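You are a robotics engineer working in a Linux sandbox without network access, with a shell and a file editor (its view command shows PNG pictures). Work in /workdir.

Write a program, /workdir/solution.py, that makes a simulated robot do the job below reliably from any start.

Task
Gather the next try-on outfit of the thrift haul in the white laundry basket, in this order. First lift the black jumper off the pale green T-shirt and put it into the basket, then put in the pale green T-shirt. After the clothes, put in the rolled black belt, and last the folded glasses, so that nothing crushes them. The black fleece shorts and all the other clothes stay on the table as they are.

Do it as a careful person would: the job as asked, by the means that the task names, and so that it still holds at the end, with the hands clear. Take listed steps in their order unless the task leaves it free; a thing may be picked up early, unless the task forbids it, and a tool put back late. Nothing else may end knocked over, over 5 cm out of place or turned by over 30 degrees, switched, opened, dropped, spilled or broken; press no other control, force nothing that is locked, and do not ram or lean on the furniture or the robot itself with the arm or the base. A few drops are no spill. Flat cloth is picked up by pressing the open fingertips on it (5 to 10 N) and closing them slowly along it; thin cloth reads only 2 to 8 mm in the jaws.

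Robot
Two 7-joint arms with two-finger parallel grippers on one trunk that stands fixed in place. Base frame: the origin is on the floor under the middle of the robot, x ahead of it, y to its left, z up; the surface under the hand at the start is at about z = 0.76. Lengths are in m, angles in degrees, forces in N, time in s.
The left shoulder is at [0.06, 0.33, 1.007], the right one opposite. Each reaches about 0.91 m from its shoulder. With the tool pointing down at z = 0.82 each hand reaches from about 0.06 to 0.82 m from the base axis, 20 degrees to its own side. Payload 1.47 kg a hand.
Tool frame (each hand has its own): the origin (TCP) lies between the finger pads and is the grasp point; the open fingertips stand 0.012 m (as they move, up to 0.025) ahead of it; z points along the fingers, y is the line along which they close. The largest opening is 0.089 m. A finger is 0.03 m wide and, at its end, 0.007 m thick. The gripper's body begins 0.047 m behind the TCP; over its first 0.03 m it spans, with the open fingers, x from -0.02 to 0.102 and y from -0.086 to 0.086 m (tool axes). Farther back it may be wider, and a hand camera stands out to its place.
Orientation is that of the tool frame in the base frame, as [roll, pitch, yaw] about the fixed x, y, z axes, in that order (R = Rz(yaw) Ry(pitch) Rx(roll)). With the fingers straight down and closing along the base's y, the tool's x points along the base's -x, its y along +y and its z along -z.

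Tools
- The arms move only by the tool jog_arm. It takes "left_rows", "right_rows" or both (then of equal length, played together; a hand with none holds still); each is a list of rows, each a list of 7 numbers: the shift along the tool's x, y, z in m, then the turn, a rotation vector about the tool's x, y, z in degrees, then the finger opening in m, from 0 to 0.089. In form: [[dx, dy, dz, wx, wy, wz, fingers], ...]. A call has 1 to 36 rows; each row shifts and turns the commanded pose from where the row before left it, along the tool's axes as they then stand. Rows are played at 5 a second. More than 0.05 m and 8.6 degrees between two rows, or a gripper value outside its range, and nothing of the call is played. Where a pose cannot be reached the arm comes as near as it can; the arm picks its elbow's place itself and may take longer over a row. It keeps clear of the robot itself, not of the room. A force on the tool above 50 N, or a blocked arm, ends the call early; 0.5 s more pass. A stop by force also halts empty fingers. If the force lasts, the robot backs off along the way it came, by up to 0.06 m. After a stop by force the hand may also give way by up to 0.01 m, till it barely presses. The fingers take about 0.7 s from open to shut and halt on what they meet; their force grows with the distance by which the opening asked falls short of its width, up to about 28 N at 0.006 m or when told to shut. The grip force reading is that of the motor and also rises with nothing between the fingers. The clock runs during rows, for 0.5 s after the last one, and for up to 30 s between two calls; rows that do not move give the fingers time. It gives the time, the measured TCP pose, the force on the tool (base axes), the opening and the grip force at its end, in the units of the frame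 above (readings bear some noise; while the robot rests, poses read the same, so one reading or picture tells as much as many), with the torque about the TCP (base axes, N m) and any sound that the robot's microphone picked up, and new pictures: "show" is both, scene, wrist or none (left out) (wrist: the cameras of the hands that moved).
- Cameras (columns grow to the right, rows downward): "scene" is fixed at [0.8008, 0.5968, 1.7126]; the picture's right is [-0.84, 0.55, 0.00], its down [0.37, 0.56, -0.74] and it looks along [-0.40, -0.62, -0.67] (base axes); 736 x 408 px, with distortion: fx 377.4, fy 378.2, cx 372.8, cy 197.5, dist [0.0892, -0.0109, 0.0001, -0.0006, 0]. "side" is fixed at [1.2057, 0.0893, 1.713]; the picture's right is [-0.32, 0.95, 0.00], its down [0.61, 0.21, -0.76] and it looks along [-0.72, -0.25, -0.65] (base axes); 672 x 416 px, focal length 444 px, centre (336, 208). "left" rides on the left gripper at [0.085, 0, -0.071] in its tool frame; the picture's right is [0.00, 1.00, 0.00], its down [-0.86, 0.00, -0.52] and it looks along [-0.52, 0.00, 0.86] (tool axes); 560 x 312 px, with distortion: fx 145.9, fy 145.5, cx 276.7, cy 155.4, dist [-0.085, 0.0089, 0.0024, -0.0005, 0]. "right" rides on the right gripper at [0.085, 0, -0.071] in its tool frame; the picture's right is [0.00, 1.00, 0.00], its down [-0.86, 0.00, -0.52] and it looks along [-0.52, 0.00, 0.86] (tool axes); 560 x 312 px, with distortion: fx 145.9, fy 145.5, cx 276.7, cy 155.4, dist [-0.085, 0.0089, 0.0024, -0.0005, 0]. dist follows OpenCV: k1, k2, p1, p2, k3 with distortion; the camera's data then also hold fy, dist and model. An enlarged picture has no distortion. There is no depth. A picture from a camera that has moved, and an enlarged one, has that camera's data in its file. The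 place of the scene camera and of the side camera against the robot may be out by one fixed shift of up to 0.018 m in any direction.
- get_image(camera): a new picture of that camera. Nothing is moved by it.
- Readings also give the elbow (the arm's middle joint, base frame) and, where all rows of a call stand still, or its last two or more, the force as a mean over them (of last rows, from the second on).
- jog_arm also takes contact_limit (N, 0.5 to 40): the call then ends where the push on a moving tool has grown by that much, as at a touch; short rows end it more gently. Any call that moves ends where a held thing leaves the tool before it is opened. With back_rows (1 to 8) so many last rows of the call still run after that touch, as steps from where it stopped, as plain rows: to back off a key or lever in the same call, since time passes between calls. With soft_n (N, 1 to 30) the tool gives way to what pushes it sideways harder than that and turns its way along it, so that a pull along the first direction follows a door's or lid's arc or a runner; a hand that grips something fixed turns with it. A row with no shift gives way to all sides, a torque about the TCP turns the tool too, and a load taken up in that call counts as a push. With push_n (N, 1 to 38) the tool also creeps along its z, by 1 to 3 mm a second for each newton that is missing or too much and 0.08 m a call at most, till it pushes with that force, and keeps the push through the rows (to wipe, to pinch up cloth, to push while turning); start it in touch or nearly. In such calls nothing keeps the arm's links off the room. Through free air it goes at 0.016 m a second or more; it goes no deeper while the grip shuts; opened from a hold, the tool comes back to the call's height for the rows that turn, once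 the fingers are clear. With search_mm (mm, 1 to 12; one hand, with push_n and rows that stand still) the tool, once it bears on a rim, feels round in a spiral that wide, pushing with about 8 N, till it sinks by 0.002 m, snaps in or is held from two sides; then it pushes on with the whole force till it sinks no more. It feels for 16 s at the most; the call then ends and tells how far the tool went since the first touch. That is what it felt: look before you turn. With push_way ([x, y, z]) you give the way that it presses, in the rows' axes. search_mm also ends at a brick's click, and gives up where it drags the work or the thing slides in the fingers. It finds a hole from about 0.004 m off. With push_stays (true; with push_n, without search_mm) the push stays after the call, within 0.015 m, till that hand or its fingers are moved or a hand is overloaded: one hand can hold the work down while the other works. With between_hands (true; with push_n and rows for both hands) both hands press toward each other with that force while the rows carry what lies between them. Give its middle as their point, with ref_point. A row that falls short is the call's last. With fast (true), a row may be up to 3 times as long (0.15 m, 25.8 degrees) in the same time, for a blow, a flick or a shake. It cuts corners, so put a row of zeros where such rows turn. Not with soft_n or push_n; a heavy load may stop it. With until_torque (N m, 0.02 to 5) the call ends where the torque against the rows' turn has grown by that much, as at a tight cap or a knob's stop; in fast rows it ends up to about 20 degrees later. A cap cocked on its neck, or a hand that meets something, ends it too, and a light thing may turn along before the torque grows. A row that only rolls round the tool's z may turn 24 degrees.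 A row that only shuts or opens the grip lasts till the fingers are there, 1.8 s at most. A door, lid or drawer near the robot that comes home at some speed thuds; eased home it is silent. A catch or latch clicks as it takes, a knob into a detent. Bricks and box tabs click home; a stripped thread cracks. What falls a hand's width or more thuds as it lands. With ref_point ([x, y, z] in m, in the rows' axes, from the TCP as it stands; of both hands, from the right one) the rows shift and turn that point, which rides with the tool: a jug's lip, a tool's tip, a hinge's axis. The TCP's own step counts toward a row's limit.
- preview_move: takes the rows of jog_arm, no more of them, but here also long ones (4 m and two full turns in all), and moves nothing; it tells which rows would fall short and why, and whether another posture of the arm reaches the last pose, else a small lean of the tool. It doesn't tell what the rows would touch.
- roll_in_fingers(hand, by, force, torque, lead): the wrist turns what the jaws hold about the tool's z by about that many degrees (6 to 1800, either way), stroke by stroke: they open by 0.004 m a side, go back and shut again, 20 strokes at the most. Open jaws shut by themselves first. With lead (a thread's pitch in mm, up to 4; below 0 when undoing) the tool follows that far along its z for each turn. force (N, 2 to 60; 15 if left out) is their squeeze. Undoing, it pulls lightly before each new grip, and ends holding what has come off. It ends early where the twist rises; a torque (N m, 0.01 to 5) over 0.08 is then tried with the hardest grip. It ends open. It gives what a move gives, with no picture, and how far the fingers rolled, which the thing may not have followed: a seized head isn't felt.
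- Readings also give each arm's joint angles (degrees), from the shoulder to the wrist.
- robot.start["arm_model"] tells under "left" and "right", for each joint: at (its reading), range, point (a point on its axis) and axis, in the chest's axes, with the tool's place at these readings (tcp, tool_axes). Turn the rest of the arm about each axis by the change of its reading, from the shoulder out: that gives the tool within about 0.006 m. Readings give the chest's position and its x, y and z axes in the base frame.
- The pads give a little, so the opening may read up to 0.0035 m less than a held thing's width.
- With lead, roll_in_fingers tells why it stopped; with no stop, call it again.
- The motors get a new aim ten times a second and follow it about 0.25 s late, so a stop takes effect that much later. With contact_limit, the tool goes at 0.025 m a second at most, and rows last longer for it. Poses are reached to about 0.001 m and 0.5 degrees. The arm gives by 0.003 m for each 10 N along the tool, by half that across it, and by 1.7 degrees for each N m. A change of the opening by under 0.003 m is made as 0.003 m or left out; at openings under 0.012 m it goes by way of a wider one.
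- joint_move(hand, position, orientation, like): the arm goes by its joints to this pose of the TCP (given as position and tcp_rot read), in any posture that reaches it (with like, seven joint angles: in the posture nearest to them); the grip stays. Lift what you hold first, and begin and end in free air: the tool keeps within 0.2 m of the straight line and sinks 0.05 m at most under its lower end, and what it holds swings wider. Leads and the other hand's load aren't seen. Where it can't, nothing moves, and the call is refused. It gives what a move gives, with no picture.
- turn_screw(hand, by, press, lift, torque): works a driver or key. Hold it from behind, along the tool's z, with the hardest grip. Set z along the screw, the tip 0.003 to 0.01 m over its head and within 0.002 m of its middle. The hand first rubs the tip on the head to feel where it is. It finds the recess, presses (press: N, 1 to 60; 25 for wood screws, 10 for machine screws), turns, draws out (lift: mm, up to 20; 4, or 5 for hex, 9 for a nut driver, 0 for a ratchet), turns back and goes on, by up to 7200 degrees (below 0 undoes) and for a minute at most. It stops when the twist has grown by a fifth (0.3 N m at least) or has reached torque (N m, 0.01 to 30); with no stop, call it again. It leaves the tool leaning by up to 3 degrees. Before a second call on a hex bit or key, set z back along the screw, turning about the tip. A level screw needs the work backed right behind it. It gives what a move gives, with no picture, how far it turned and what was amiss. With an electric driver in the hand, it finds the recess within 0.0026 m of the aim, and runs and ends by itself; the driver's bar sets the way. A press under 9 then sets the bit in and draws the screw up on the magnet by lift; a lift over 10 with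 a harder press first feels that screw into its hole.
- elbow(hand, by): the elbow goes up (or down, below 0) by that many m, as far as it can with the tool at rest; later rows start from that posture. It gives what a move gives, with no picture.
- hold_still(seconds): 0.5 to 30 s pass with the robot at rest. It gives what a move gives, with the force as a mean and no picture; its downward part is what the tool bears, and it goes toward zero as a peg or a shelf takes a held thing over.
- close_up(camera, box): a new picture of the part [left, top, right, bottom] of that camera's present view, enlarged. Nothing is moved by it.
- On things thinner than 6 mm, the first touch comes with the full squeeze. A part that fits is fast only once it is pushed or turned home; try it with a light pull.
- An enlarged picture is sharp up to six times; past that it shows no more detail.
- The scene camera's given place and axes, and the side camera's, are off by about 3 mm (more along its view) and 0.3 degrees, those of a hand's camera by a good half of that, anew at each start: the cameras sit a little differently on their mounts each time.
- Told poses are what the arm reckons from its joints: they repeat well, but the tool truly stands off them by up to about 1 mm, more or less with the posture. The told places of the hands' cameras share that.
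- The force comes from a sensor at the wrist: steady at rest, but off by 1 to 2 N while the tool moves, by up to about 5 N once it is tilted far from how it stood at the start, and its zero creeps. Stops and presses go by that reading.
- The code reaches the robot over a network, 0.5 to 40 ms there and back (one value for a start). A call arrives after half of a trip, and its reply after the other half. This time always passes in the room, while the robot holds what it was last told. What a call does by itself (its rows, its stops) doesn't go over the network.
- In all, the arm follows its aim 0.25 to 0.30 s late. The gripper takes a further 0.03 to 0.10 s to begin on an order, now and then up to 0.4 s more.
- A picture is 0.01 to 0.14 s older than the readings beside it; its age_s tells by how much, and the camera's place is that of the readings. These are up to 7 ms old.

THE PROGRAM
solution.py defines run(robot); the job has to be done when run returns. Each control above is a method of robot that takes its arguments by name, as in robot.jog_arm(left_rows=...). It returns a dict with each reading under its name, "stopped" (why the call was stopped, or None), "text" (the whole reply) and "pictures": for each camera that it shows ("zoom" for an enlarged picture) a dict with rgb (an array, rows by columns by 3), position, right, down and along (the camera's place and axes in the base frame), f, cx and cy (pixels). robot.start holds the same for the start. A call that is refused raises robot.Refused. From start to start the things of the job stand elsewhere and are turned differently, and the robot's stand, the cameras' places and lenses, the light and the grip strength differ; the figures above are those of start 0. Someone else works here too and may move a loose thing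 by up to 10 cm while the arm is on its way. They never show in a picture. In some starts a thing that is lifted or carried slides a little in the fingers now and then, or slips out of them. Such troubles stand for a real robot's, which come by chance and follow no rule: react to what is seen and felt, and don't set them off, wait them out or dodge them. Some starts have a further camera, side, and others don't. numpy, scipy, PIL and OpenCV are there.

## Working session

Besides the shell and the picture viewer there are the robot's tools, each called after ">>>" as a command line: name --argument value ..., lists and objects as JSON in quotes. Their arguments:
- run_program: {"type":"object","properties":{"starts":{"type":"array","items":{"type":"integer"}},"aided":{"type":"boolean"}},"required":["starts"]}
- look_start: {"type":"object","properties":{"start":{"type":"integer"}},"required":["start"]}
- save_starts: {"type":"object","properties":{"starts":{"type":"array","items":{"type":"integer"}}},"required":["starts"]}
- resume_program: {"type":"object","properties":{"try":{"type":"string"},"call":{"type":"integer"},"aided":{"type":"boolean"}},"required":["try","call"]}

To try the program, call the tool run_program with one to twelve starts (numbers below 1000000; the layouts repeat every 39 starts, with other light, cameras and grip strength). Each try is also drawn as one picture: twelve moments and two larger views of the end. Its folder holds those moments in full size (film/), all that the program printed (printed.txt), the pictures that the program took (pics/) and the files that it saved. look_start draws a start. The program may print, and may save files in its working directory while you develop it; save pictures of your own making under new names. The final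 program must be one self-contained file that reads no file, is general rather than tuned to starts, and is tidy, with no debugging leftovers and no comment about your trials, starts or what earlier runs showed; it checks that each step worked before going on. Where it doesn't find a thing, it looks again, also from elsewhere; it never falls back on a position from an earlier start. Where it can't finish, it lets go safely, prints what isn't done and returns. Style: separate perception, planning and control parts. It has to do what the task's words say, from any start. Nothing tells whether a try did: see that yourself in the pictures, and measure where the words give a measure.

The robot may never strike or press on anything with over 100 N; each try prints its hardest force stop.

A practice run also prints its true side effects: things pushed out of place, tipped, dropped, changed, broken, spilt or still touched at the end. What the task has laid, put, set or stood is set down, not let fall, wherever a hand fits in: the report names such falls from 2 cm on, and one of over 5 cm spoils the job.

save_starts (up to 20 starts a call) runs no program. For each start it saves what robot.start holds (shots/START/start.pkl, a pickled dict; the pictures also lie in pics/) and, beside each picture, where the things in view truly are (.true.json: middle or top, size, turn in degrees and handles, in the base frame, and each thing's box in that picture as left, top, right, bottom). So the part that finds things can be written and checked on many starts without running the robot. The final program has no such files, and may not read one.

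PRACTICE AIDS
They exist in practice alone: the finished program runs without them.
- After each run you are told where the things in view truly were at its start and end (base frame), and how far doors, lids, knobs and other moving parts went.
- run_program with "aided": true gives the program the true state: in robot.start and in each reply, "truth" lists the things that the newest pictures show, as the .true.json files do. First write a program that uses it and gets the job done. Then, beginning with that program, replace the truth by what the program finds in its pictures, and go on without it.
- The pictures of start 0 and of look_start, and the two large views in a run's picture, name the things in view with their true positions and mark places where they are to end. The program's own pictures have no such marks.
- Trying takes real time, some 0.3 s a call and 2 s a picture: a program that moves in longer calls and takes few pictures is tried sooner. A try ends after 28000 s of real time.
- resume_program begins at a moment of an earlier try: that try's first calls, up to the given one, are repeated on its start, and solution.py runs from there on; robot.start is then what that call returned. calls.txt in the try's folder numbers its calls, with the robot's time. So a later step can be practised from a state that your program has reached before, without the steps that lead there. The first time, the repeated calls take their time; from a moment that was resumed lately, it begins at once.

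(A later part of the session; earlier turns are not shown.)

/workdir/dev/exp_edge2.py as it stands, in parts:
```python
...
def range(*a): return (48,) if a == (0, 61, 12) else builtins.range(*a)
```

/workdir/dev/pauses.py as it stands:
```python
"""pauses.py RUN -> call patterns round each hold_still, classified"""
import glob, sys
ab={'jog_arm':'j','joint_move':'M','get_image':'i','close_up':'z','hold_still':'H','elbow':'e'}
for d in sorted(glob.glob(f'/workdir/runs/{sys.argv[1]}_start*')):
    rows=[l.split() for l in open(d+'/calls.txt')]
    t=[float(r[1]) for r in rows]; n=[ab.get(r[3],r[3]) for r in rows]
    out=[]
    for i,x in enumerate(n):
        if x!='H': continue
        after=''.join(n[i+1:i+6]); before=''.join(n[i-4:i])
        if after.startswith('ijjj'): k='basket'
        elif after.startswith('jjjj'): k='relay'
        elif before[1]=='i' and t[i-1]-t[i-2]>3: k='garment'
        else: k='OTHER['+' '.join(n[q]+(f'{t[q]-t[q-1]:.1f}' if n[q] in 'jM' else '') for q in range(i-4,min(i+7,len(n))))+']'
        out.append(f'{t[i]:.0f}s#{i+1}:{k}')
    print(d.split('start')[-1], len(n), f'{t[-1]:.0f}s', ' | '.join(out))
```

>>> run_program --starts '[124,125,126,127,128,129,130,131,132,289,134,135]'

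```text
start 124: the program ran to its end; ended at 322 s after 194 calls; force stops 0; side effects: none; picture: runs/028_start124/film.png
truly, at the start (base frame, m): black jumper middle [0.607, 0.122, 0.787], its own corners (two of the hem, then the upper outer ends) [[0.62, 0.183, 0.787], [0.601, 0.198, 0.788], [0.425, 0.215, 0.775], [0.817, 0.196, 0.767]], the middle of its top edge [0.626, 0.229, 0.789], 37% lying open; laundry basket middle [0.448, -0.303, 0.895], turned 176.0 degrees; pale green T-shirt middle [0.559, 0.18, 0.769], its own corners (two of the hem, then the upper outer ends) [[0.712, 0.118, 0.762], [0.716, 0.123, 0.763], [0.658, 0.113, 0.764], [0.655, 0.111, 0.766]], the middle of its top edge [0.675, 0.322, 0.781], 33% lying open; rolled belt middle [0.286, 0.115, 0.779], turned 11.0 degrees; folded glasses middle [0.342, 0.384, 0.781], turned -65.0 degrees
truly, at the end (base frame, m): black jumper middle [0.345, -0.297, 0.797], its own corners (two of the hem, then the upper outer ends) [[0.401, -0.259, 0.774], [0.383, -0.248, 0.778], [0.358, -0.184, 0.767], [0.428, -0.28, 0.767]], the middle of its top edge [0.422, -0.243, 0.769], 23% lying open; laundry basket middle [0.448, -0.303, 0.895], turned 176.0 degrees; pale green T-shirt middle [0.381, -0.262, 0.851], its own corners (two of the hem, then the upper outer ends) [[0.32, -0.261, 0.846], [0.454, -0.218, 0.765], [0.318, -0.378, 0.869], [0.338, -0.299, 0.864]], the middle of its top edge [0.446, -0.396, 0.848], 23% lying open; rolled belt middle [0.516, -0.362, 0.783], turned -41.0 degrees; folded glasses middle [0.588, -0.281, 0.785], turned -54.0 degrees
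All four things are in the basket.

start 125: the program ran to its end; ended at 228 s after 133 calls; force stops 0; side effects: none; picture: runs/028_start125/film.png
truly, at the start (base frame, m): black jumper middle [0.657, 0.122, 0.787], its own corners (two of the hem, then the upper outer ends) [[0.67, 0.183, 0.787], [0.651, 0.198, 0.788], [0.475, 0.215, 0.775], [0.867, 0.196, 0.767]], the middle of its top edge [0.676, 0.229, 0.789], 37% lying open; laundry basket middle [0.648, -0.363, 0.895], turned 135.0 degrees; pale green T-shirt middle [0.609, 0.18, 0.769], its own corners (two of the hem, then the upper outer ends) [[0.762, 0.118, 0.762], [0.766, 0.123, 0.763], [0.708, 0.113, 0.764], [0.705, 0.111, 0.766]], the middle of its top edge [0.725, 0.322, 0.781], 33% lying open; rolled belt middle [0.329, 0.121, 0.779], turned -167.0 degrees; folded glasses middle [0.308, 0.372, 0.781], turned -155.0 degrees
truly, at the end (base frame, m): black jumper middle [0.706, -0.454, 0.807], its own corners (two of the hem, then the upper outer ends) [[0.72, -0.525, 0.772], [0.684, -0.378, 0.792], [0.609, -0.392, 0.766], [0.768, -0.433, 0.777]], the middle of its top edge [0.736, -0.352, 0.778], 20% lying open; laundry basket middle [0.648, -0.363, 0.895], turned 135.0 degrees; pale green T-shirt middle [0.724, -0.382, 0.847], its own corners (two of the hem, then the upper outer ends) [[0.619, -0.369, 0.772], [0.774, -0.35, 0.796], [0.801, -0.493, 0.827], [0.714, -0.449, 0.869]], the middle of its top edge [0.861, -0.408, 0.848], 25% lying open; rolled belt middle [0.566, -0.226, 0.783], turned 88.0 degrees; folded glasses middle [0.593, -0.247, 0.821], turned 169.0 degrees
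All four things are in the basket.

start 126: the program ran to its end; ended at 219 s after 128 calls; force stops 0; side effects: none; picture: runs/028_start126/film.png
truly, at the start (base frame, m): black jumper middle [0.657, 0.122, 0.787], its own corners (two of the hem, then the upper outer ends) [[0.67, 0.183, 0.787], [0.651, 0.198, 0.788], [0.475, 0.215, 0.775], [0.867, 0.195, 0.767]], the middle of its top edge [0.676, 0.229, 0.789], 37% lying open; laundry basket middle [0.527, -0.415, 0.895], turned -98.0 degrees; pale green T-shirt middle [0.609, 0.18, 0.769], its own corners (two of the hem, then the upper outer ends) [[0.762, 0.118, 0.762], [0.766, 0.122, 0.763], [0.708, 0.113, 0.764], [0.705, 0.11, 0.766]], the middle of its top edge [0.725, 0.322, 0.781], 33% lying open; rolled belt middle [0.313, 0.078, 0.779], turned -143.0 degrees; folded glasses middle [0.318, 0.26, 0.781], turned -108.0 degrees
truly, at the end (base frame, m): black jumper middle [0.555, -0.362, 0.801], its own corners (two of the hem, then the upper outer ends) [[0.6, -0.343, 0.77], [0.517, -0.282, 0.782], [0.425, -0.315, 0.766], [0.625, -0.307, 0.783]], the middle of its top edge [0.563, -0.248, 0.767], 20% lying open; laundry basket middle [0.527, -0.415, 0.895], turned -98.0 degrees; pale green T-shirt middle [0.543, -0.273, 0.837], its own corners (two of the hem, then the upper outer ends) [[0.402, -0.31, 0.789], [0.542, -0.254, 0.766], [0.582, -0.357, 0.867], [0.562, -0.373, 0.887]], the middle of its top edge [0.685, -0.286, 0.854], 22% lying open; rolled belt middle [0.569, -0.512, 0.783], turned -72.0 degrees; folded glasses middle [0.506, -0.552, 0.785], turned 136.0 degrees
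All four things are in the basket.

start 127: the program ran to its end; ended at 304 s after 184 calls; force stops 0; side effects: none; picture: runs/028_start127/film.png
truly, at the start (base frame, m): black jumper middle [0.657, 0.222, 0.787], its own corners (two of the hem, then the upper outer ends) [[0.67, 0.283, 0.787], [0.651, 0.298, 0.788], [0.475, 0.315, 0.775], [0.867, 0.296, 0.767]], the middle of its top edge [0.676, 0.329, 0.789], 37% lying open; laundry basket middle [0.507, -0.215, 0.895], turned 7.0 degrees; pale green T-shirt middle [0.609, 0.28, 0.769], its own corners (two of the hem, then the upper outer ends) [[0.762, 0.218, 0.762], [0.766, 0.223, 0.763], [0.708, 0.213, 0.764], [0.705, 0.211, 0.766]], the middle of its top edge [0.725, 0.422, 0.781], 33% lying open; rolled belt middle [0.305, 0.182, 0.779], turned -74.0 degrees; folded glasses middle [0.393, 0.42, 0.781], turned 14.0 degrees
truly, at the end (base frame, m): black jumper middle [0.406, -0.229, 0.805], its own corners (two of the hem, then the upper outer ends) [[0.47, -0.196, 0.783], [0.435, -0.184, 0.773], [0.386, -0.102, 0.787], [0.506, -0.207, 0.767]], the middle of its top edge [0.485, -0.178, 0.767], 20% lying open; laundry basket middle [0.507, -0.215, 0.895], turned 7.0 degrees; pale green T-shirt middle [0.446, -0.203, 0.857], its own corners (two of the hem, then the upper outer ends) [[0.39, -0.178, 0.847], [0.473, -0.143, 0.765], [0.435, -0.368, 0.871], [0.393, -0.225, 0.882]], the middle of its top edge [0.469, -0.278, 0.865], 24% lying open; rolled belt middle [0.635, -0.254, 0.783], turned -30.0 degrees; folded glasses middle [0.641, -0.151, 0.785], turned -43.0 degrees
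All four things are in the basket.

start 128: the program ran to its end; ended at 283 s after 169 calls; force stops 0; side effects: none; picture: runs/028_start128/film.png
truly, at the start (base frame, m): black jumper middle [0.657, 0.222, 0.787], its own corners (two of the hem, then the upper outer ends) [[0.67, 0.283, 0.787], [0.651, 0.298, 0.788], [0.475, 0.315, 0.775], [0.867, 0.295, 0.767]], the middle of its top edge [0.676, 0.329, 0.789], 37% lying open; laundry basket middle [0.471, -0.316, 0.895], turned -6.0 degrees; pale green T-shirt middle [0.609, 0.28, 0.769], its own corners (two of the hem, then the upper outer ends) [[0.762, 0.218, 0.762], [0.766, 0.222, 0.763], [0.708, 0.213, 0.764], [0.705, 0.21, 0.766]], the middle of its top edge [0.725, 0.422, 0.781], 33% lying open; rolled belt middle [0.306, 0.207, 0.779], turned -33.0 degrees; folded glasses middle [0.324, 0.429, 0.781], turned -87.0 degrees
truly, at the end (base frame, m): black jumper middle [0.347, -0.332, 0.807], its own corners (two of the hem, then the upper outer ends) [[0.376, -0.428, 0.767], [0.391, -0.308, 0.805], [0.389, -0.196, 0.788], [0.444, -0.361, 0.8]], the middle of its top edge [0.412, -0.311, 0.816], 18% lying open; laundry basket middle [0.471, -0.316, 0.895], turned -6.0 degrees; pale green T-shirt middle [0.444, -0.263, 0.831], its own corners (two of the hem, then the upper outer ends) [[0.414, -0.222, 0.813], [0.416, -0.264, 0.857], [0.529, -0.361, 0.765], [0.323, -0.312, 0.873]], the middle of its top edge [0.467, -0.389, 0.816], 24% lying open; rolled belt middle [0.6, -0.383, 0.783], turned -44.0 degrees; folded glasses middle [0.608, -0.285, 0.785], turned 128.0 degrees
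All four things are in the basket.

start 129: the program ran to its end; ended at 257 s after 155 calls; force stops 0; side effects: none; picture: runs/028_start129/film.png
truly, at the start (base frame, m): black jumper middle [0.607, 0.172, 0.787], its own corners (two of the hem, then the upper outer ends) [[0.62, 0.233, 0.787], [0.601, 0.248, 0.788], [0.425, 0.265, 0.775], [0.817, 0.245, 0.767]], the middle of its top edge [0.626, 0.279, 0.789], 37% lying open; laundry basket middle [0.404, -0.321, 0.895], turned -71.0 degrees; pale green T-shirt middle [0.559, 0.23, 0.769], its own corners (two of the hem, then the upper outer ends) [[0.712, 0.168, 0.762], [0.716, 0.172, 0.763], [0.658, 0.163, 0.764], [0.655, 0.16, 0.766]], the middle of its top edge [0.675, 0.372, 0.781], 33% lying open; rolled belt middle [0.267, 0.187, 0.779], turned 172.0 degrees; folded glasses middle [0.268, 0.431, 0.781], turned -43.0 degrees
truly, at the end (base frame, m): black jumper middle [0.36, -0.256, 0.797], its own corners (two of the hem, then the upper outer ends) [[0.43, -0.229, 0.775], [0.419, -0.206, 0.774], [0.367, -0.115, 0.775], [0.493, -0.296, 0.771]], the middle of its top edge [0.468, -0.19, 0.767], 24% lying open; laundry basket middle [0.404, -0.321, 0.895], turned -71.0 degrees; pale green T-shirt middle [0.405, -0.22, 0.852], its own corners (two of the hem, then the upper outer ends) [[0.333, -0.14, 0.818], [0.399, -0.264, 0.832], [0.486, -0.313, 0.78], [0.383, -0.232, 0.885]], the middle of its top edge [0.49, -0.281, 0.86], 22% lying open; rolled belt middle [0.481, -0.446, 0.783], turned -15.0 degrees; folded glasses middle [0.469, -0.439, 0.821], turned -116.0 degrees
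All four things are in the basket.

start 130: the program ran to its end; ended at 321 s after 187 calls; force stops 0; side effects: none; picture: runs/028_start130/film.png
truly, at the start (base frame, m): black jumper middle [0.607, 0.222, 0.787], its own corners (two of the hem, then the upper outer ends) [[0.62, 0.283, 0.787], [0.601, 0.298, 0.788], [0.425, 0.315, 0.775], [0.817, 0.296, 0.767]], the middle of its top edge [0.626, 0.329, 0.789], 37% lying open; laundry basket middle [0.369, -0.242, 0.895], turned -86.0 degrees; pale green T-shirt middle [0.559, 0.28, 0.769], its own corners (two of the hem, then the upper outer ends) [[0.712, 0.218, 0.762], [0.716, 0.223, 0.763], [0.658, 0.213, 0.764], [0.655, 0.211, 0.766]], the middle of its top edge [0.675, 0.422, 0.781], 33% lying open; rolled belt middle [0.243, 0.143, 0.779], turned 96.0 degrees; folded glasses middle [0.343, 0.454, 0.781], turned -12.0 degrees
truly, at the end (base frame, m): black jumper middle [0.346, -0.174, 0.803], its own corners (two of the hem, then the upper outer ends) [[0.39, -0.159, 0.811], [0.377, -0.137, 0.818], [0.305, -0.065, 0.773], [0.466, -0.169, 0.766]], the middle of its top edge [0.383, -0.137, 0.814], 21% lying open; laundry basket middle [0.369, -0.242, 0.895], turned -86.0 degrees; pale green T-shirt middle [0.344, -0.091, 0.864], its own corners (two of the hem, then the upper outer ends) [[0.37, -0.051, 0.766], [0.273, -0.065, 0.829], [0.288, -0.165, 0.864], [0.292, -0.189, 0.895]], the middle of its top edge [0.386, -0.241, 0.855], 21% lying open; rolled belt middle [0.337, -0.335, 0.783], turned 0.0 degrees; folded glasses middle [0.335, -0.318, 0.822], turned -45.0 degrees
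All four things are in the basket.

start 131: the program ran to its end; ended at 431 s after 273 calls; force stops 0; side effects: none; picture: runs/028_start131/film.png
truly, at the start (base frame, m): black jumper middle [0.607, 0.172, 0.787], its own corners (two of the hem, then the upper outer ends) [[0.62, 0.233, 0.787], [0.601, 0.248, 0.788], [0.425, 0.265, 0.775], [0.817, 0.245, 0.767]], the middle of its top edge [0.626, 0.279, 0.789], 37% lying open; laundry basket middle [0.516, -0.313, 0.895], turned -170.0 degrees; pale green T-shirt middle [0.559, 0.23, 0.769], its own corners (two of the hem, then the upper outer ends) [[0.712, 0.168, 0.762], [0.716, 0.172, 0.763], [0.658, 0.163, 0.764], [0.655, 0.16, 0.766]], the middle of its top edge [0.675, 0.372, 0.781], 33% lying open; rolled belt middle [0.259, 0.105, 0.779], turned 113.0 degrees; folded glasses middle [0.308, 0.444, 0.781], turned 91.0 degrees
truly, at the end (base frame, m): black jumper middle [0.409, -0.328, 0.815], its own corners (two of the hem, then the upper outer ends) [[0.441, -0.322, 0.823], [0.443, -0.301, 0.815], [0.423, -0.183, 0.824], [0.49, -0.328, 0.814]], the middle of its top edge [0.455, -0.299, 0.811], 17% lying open; laundry basket middle [0.516, -0.313, 0.895], turned -170.0 degrees; pale green T-shirt middle [0.453, -0.28, 0.864], its own corners (two of the hem, then the upper outer ends) [[0.418, -0.27, 0.844], [0.415, -0.334, 0.863], [0.574, -0.289, 0.783], [0.401, -0.312, 0.904]], the middle of its top edge [0.525, -0.37, 0.88], 21% lying open; rolled belt middle [0.624, -0.234, 0.783], turned 48.0 degrees; folded glasses middle [0.663, -0.335, 0.785], turned -120.0 degrees
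All four things are in the basket.

start 132: the program ran to its end; ended at 361 s after 221 calls; force stops 0; side effects: none; picture: runs/028_start132/film.png
truly, at the start (base frame, m): black jumper middle [0.607, 0.172, 0.787], its own corners (two of the hem, then the upper outer ends) [[0.62, 0.233, 0.787], [0.601, 0.248, 0.788], [0.425, 0.265, 0.775], [0.817, 0.245, 0.767]], the middle of its top edge [0.626, 0.279, 0.789], 37% lying open; laundry basket middle [0.472, -0.304, 0.895], turned -7.0 degrees; pale green T-shirt middle [0.559, 0.23, 0.769], its own corners (two of the hem, then the upper outer ends) [[0.712, 0.168, 0.762], [0.716, 0.172, 0.763], [0.658, 0.163, 0.764], [0.655, 0.16, 0.766]], the middle of its top edge [0.675, 0.372, 0.781], 33% lying open; rolled belt middle [0.247, 0.11, 0.779], turned 87.0 degrees; folded glasses middle [0.514, 0.422, 0.781], turned 164.0 degrees
truly, at the end (base frame, m): black jumper middle [0.383, -0.303, 0.802], its own corners (two of the hem, then the upper outer ends) [[0.442, -0.252, 0.786], [0.415, -0.25, 0.795], [0.34, -0.169, 0.766], [0.523, -0.332, 0.766]], the middle of its top edge [0.448, -0.234, 0.767], 23% lying open; laundry basket middle [0.472, -0.304, 0.895], turned -7.0 degrees; pale green T-shirt middle [0.417, -0.264, 0.853], its own corners (two of the hem, then the upper outer ends) [[0.359, -0.264, 0.852], [0.452, -0.223, 0.778], [0.391, -0.41, 0.86], [0.349, -0.3, 0.87]], the middle of its top edge [0.441, -0.358, 0.877], 24% lying open; rolled belt middle [0.584, -0.26, 0.783], turned 27.0 degrees; folded glasses middle [0.592, -0.364, 0.785], turned -143.0 degrees
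All four things are in the basket.

start 289: the program ran to its end; ended at 256 s after 146 calls; force stops 0; side effects: none; picture: runs/028_start289/film.png
truly, at the start (base frame, m): black jumper middle [0.607, 0.122, 0.787], its own corners (two of the hem, then the upper outer ends) [[0.62, 0.183, 0.787], [0.601, 0.198, 0.788], [0.425, 0.215, 0.775], [0.817, 0.196, 0.767]], the middle of its top edge [0.626, 0.229, 0.789], 37% lying open; laundry basket middle [0.378, -0.413, 0.895], turned -83.0 degrees; pale green T-shirt middle [0.559, 0.18, 0.769], its own corners (two of the hem, then the upper outer ends) [[0.712, 0.118, 0.762], [0.716, 0.123, 0.763], [0.658, 0.113, 0.764], [0.655, 0.111, 0.766]], the middle of its top edge [0.675, 0.322, 0.781], 33% lying open; rolled belt middle [0.279, -0.009, 0.779], turned 46.0 degrees; folded glasses middle [0.278, 0.266, 0.781], turned -92.0 degrees
truly, at the end (base frame, m): black jumper middle [0.378, -0.491, 0.798], its own corners (two of the hem, then the upper outer ends) [[0.446, -0.604, 0.767], [0.371, -0.439, 0.778], [0.297, -0.336, 0.766], [0.472, -0.492, 0.778]], the middle of its top edge [0.435, -0.414, 0.767], 24% lying open; laundry basket middle [0.378, -0.413, 0.895], turned -83.0 degrees; pale green T-shirt middle [0.417, -0.421, 0.843], its own corners (two of the hem, then the upper outer ends) [[0.329, -0.357, 0.8], [0.481, -0.438, 0.799], [0.523, -0.471, 0.813], [0.393, -0.545, 0.864]], the middle of its top edge [0.509, -0.421, 0.867], 26% lying open; rolled belt middle [0.404, -0.259, 0.783], turned 49.0 degrees; folded glasses middle [0.394, -0.279, 0.821], turned 150.0 degrees
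All four things are in the basket.

start 134: the program ran to its end; ended at 321 s after 184 calls; force stops 0; side effects: none; picture: runs/028_start134/film.png
truly, at the start (base frame, m): black jumper middle [0.607, 0.172, 0.787], its own corners (two of the hem, then the upper outer ends) [[0.62, 0.233, 0.787], [0.601, 0.248, 0.788], [0.425, 0.265, 0.775], [0.817, 0.245, 0.767]], the middle of its top edge [0.626, 0.279, 0.789], 37% lying open; laundry basket middle [0.438, -0.268, 0.895], turned -173.0 degrees; pale green T-shirt middle [0.559, 0.23, 0.769], its own corners (two of the hem, then the upper outer ends) [[0.712, 0.168, 0.762], [0.716, 0.172, 0.763], [0.658, 0.163, 0.764], [0.655, 0.16, 0.766]], the middle of its top edge [0.675, 0.372, 0.781], 33% lying open; rolled belt middle [0.293, 0.15, 0.779], turned 86.0 degrees; folded glasses middle [0.253, 0.354, 0.781], turned -116.0 degrees
truly, at the end (base frame, m): black jumper middle [0.349, -0.281, 0.798], its own corners (two of the hem, then the upper outer ends) [[0.377, -0.283, 0.793], [0.369, -0.266, 0.786], [0.362, -0.169, 0.771], [0.438, -0.274, 0.771]], the middle of its top edge [0.44, -0.227, 0.767], 24% lying open; laundry basket middle [0.438, -0.268, 0.895], turned -173.0 degrees; pale green T-shirt middle [0.418, -0.231, 0.841], its own corners (two of the hem, then the upper outer ends) [[0.352, -0.209, 0.83], [0.416, -0.249, 0.79], [0.421, -0.343, 0.852], [0.294, -0.291, 0.856]], the middle of its top edge [0.416, -0.295, 0.861], 23% lying open; rolled belt middle [0.545, -0.195, 0.783], turned 154.0 degrees; folded glasses middle [0.586, -0.298, 0.785], turned -136.0 degrees
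All four things are in the basket.

start 135: the program ran to its end; ended at 246 s after 149 calls; force stops 0; side effects: none; picture: runs/028_start135/film.png
truly, at the start (base frame, m): black jumper middle [0.657, 0.172, 0.787], its own corners (two of the hem, then the upper outer ends) [[0.67, 0.233, 0.787], [0.651, 0.248, 0.788], [0.475, 0.265, 0.775], [0.867, 0.246, 0.767]], the middle of its top edge [0.676, 0.279, 0.789], 37% lying open; laundry basket middle [0.47, -0.373, 0.895], turned 104.0 degrees; pale green T-shirt middle [0.609, 0.23, 0.769], its own corners (two of the hem, then the upper outer ends) [[0.762, 0.168, 0.762], [0.766, 0.173, 0.763], [0.708, 0.163, 0.764], [0.705, 0.161, 0.766]], the middle of its top edge [0.725, 0.372, 0.781], 33% lying open; rolled belt middle [0.298, 0.105, 0.779], turned 95.0 degrees; folded glasses middle [0.328, 0.307, 0.781], turned 161.0 degrees
truly, at the end (base frame, m): black jumper middle [0.445, -0.299, 0.801], its own corners (two of the hem, then the upper outer ends) [[0.497, -0.239, 0.795], [0.473, -0.252, 0.796], [0.423, -0.182, 0.766], [0.538, -0.286, 0.786]], the middle of its top edge [0.504, -0.242, 0.771], 22% lying open; laundry basket middle [0.47, -0.373, 0.895], turned 104.0 degrees; pale green T-shirt middle [0.486, -0.25, 0.851], its own corners (two of the hem, then the upper outer ends) [[0.417, -0.266, 0.852], [0.542, -0.209, 0.765], [0.468, -0.316, 0.87], [0.435, -0.296, 0.861]], the middle of its top edge [0.555, -0.353, 0.892], 23% lying open; rolled belt middle [0.525, -0.468, 0.783], turned 61.0 degrees; folded glasses middle [0.51, -0.483, 0.821], turned 61.0 degrees
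All four things are in the basket.
```

```bash
cd /workdir && python dev/pauses.py 028 && cat > dev/ends.py <<'E'
import cv2, numpy as np, glob, sys
ims=[]
for d in sorted(glob.glob(f'/workdir/runs/{sys.argv[1]}_start*')):
    im=cv2.imread(d+'/film.png')
    part=cv2.resize(im[622:978, 640:],(520,290),interpolation=cv2.INTER_AREA)
    cv2.putText(part,d.split('start')[-1],(5,25),cv2.FONT_HERSHEY_SIMPLEX,0.9,(0,0,255),2)
    ims.append(part)
while len(ims)%3: ims.append(np.zeros_like(ims[0]))
cv2.imwrite('/workdir/out/a.png',np.vstack([np.hstack(ims[i:i+3]) for i in range(0,len(ims),3)]))
E
python dev/ends.py 028
```

```text
124 194 322s 52s#30:garment | 106s#56:garment | 173s#104:relay | 227s#136:basket | 267s#161:relay | 314s#189:basket
125 133 228s 49s#27:garment | 105s#56:garment | 163s#94:basket | 220s#128:basket
126 128 219s 50s#27:garment | 161s#91:basket | 212s#123:basket
127 184 304s 52s#30:garment | 105s#57:garment | 153s#91:OTHER[j2.1 j1.7 j1.6 j2.7 H j1.8 j2.1 M3.1 M2.4 j0.7 i] | 212s#124:basket | 247s#149:relay | 297s#179:basket
128 169 283s 54s#30:garment | 108s#57:garment | 176s#97:basket | 225s#135:relay | 275s#164:basket
129 155 257s 102s#54:garment | 166s#94:basket | 202s#121:relay | 250s#150:basket
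130 187 321s 54s#29:garment | 110s#55:garment | 189s#103:OTHER[j1.2 j1.5 j1.2 j2.3 H j1.8 M2.3 i i z z] | 216s#123:OTHER[j1.2 j2.2 j1.2 j1.8 H j1.8 j2.1 M2.4 i i z] | 266s#152:basket | 313s#182:basket
131 273 431s 51s#29:garment | 102s#55:garment | 154s#89:OTHER[j1.6 j1.6 j3.7 j2.0 H j1.8 j1.1 M1.8 M2.5 j0.8 i] | 192s#115:relay | 225s#140:OTHER[j0.9 j2.2 j1.2 j1.5 H j1.5 j2.2 M2.8 M2.1 i i] | 280s#179:relay | 335s#212:basket | 374s#239:relay | 424s#268:basket
132 221 361s 51s#29:garment | 103s#55:garment | 151s#88:relay | 186s#113:OTHER[j0.9 j2.2 j1.7 j1.6 H j1.5 j2.2 M3.1 M1.9 i i] | 243s#143:basket | 272s#166:OTHER[j1.0 j2.6 j1.6 j1.6 H j1.8 j2.2 M1.3 j0.8 i i] | 302s#187:relay | 354s#216:basket
134 184 321s 53s#29:garment | 106s#55:garment | 158s#89:OTHER[j1.7 j1.6 j2.8 j1.8 H j1.8 j1.1 M2.3 M2.6 j0.8 i] | 196s#114:relay | 256s#147:basket | 313s#179:basket
135 149 246s 53s#30:garment | 104s#57:garment | 168s#96:basket | 239s#144:basket
289 146 256s 53s#28:garment | 110s#56:garment | 196s#109:basket | 249s#141:basket
```

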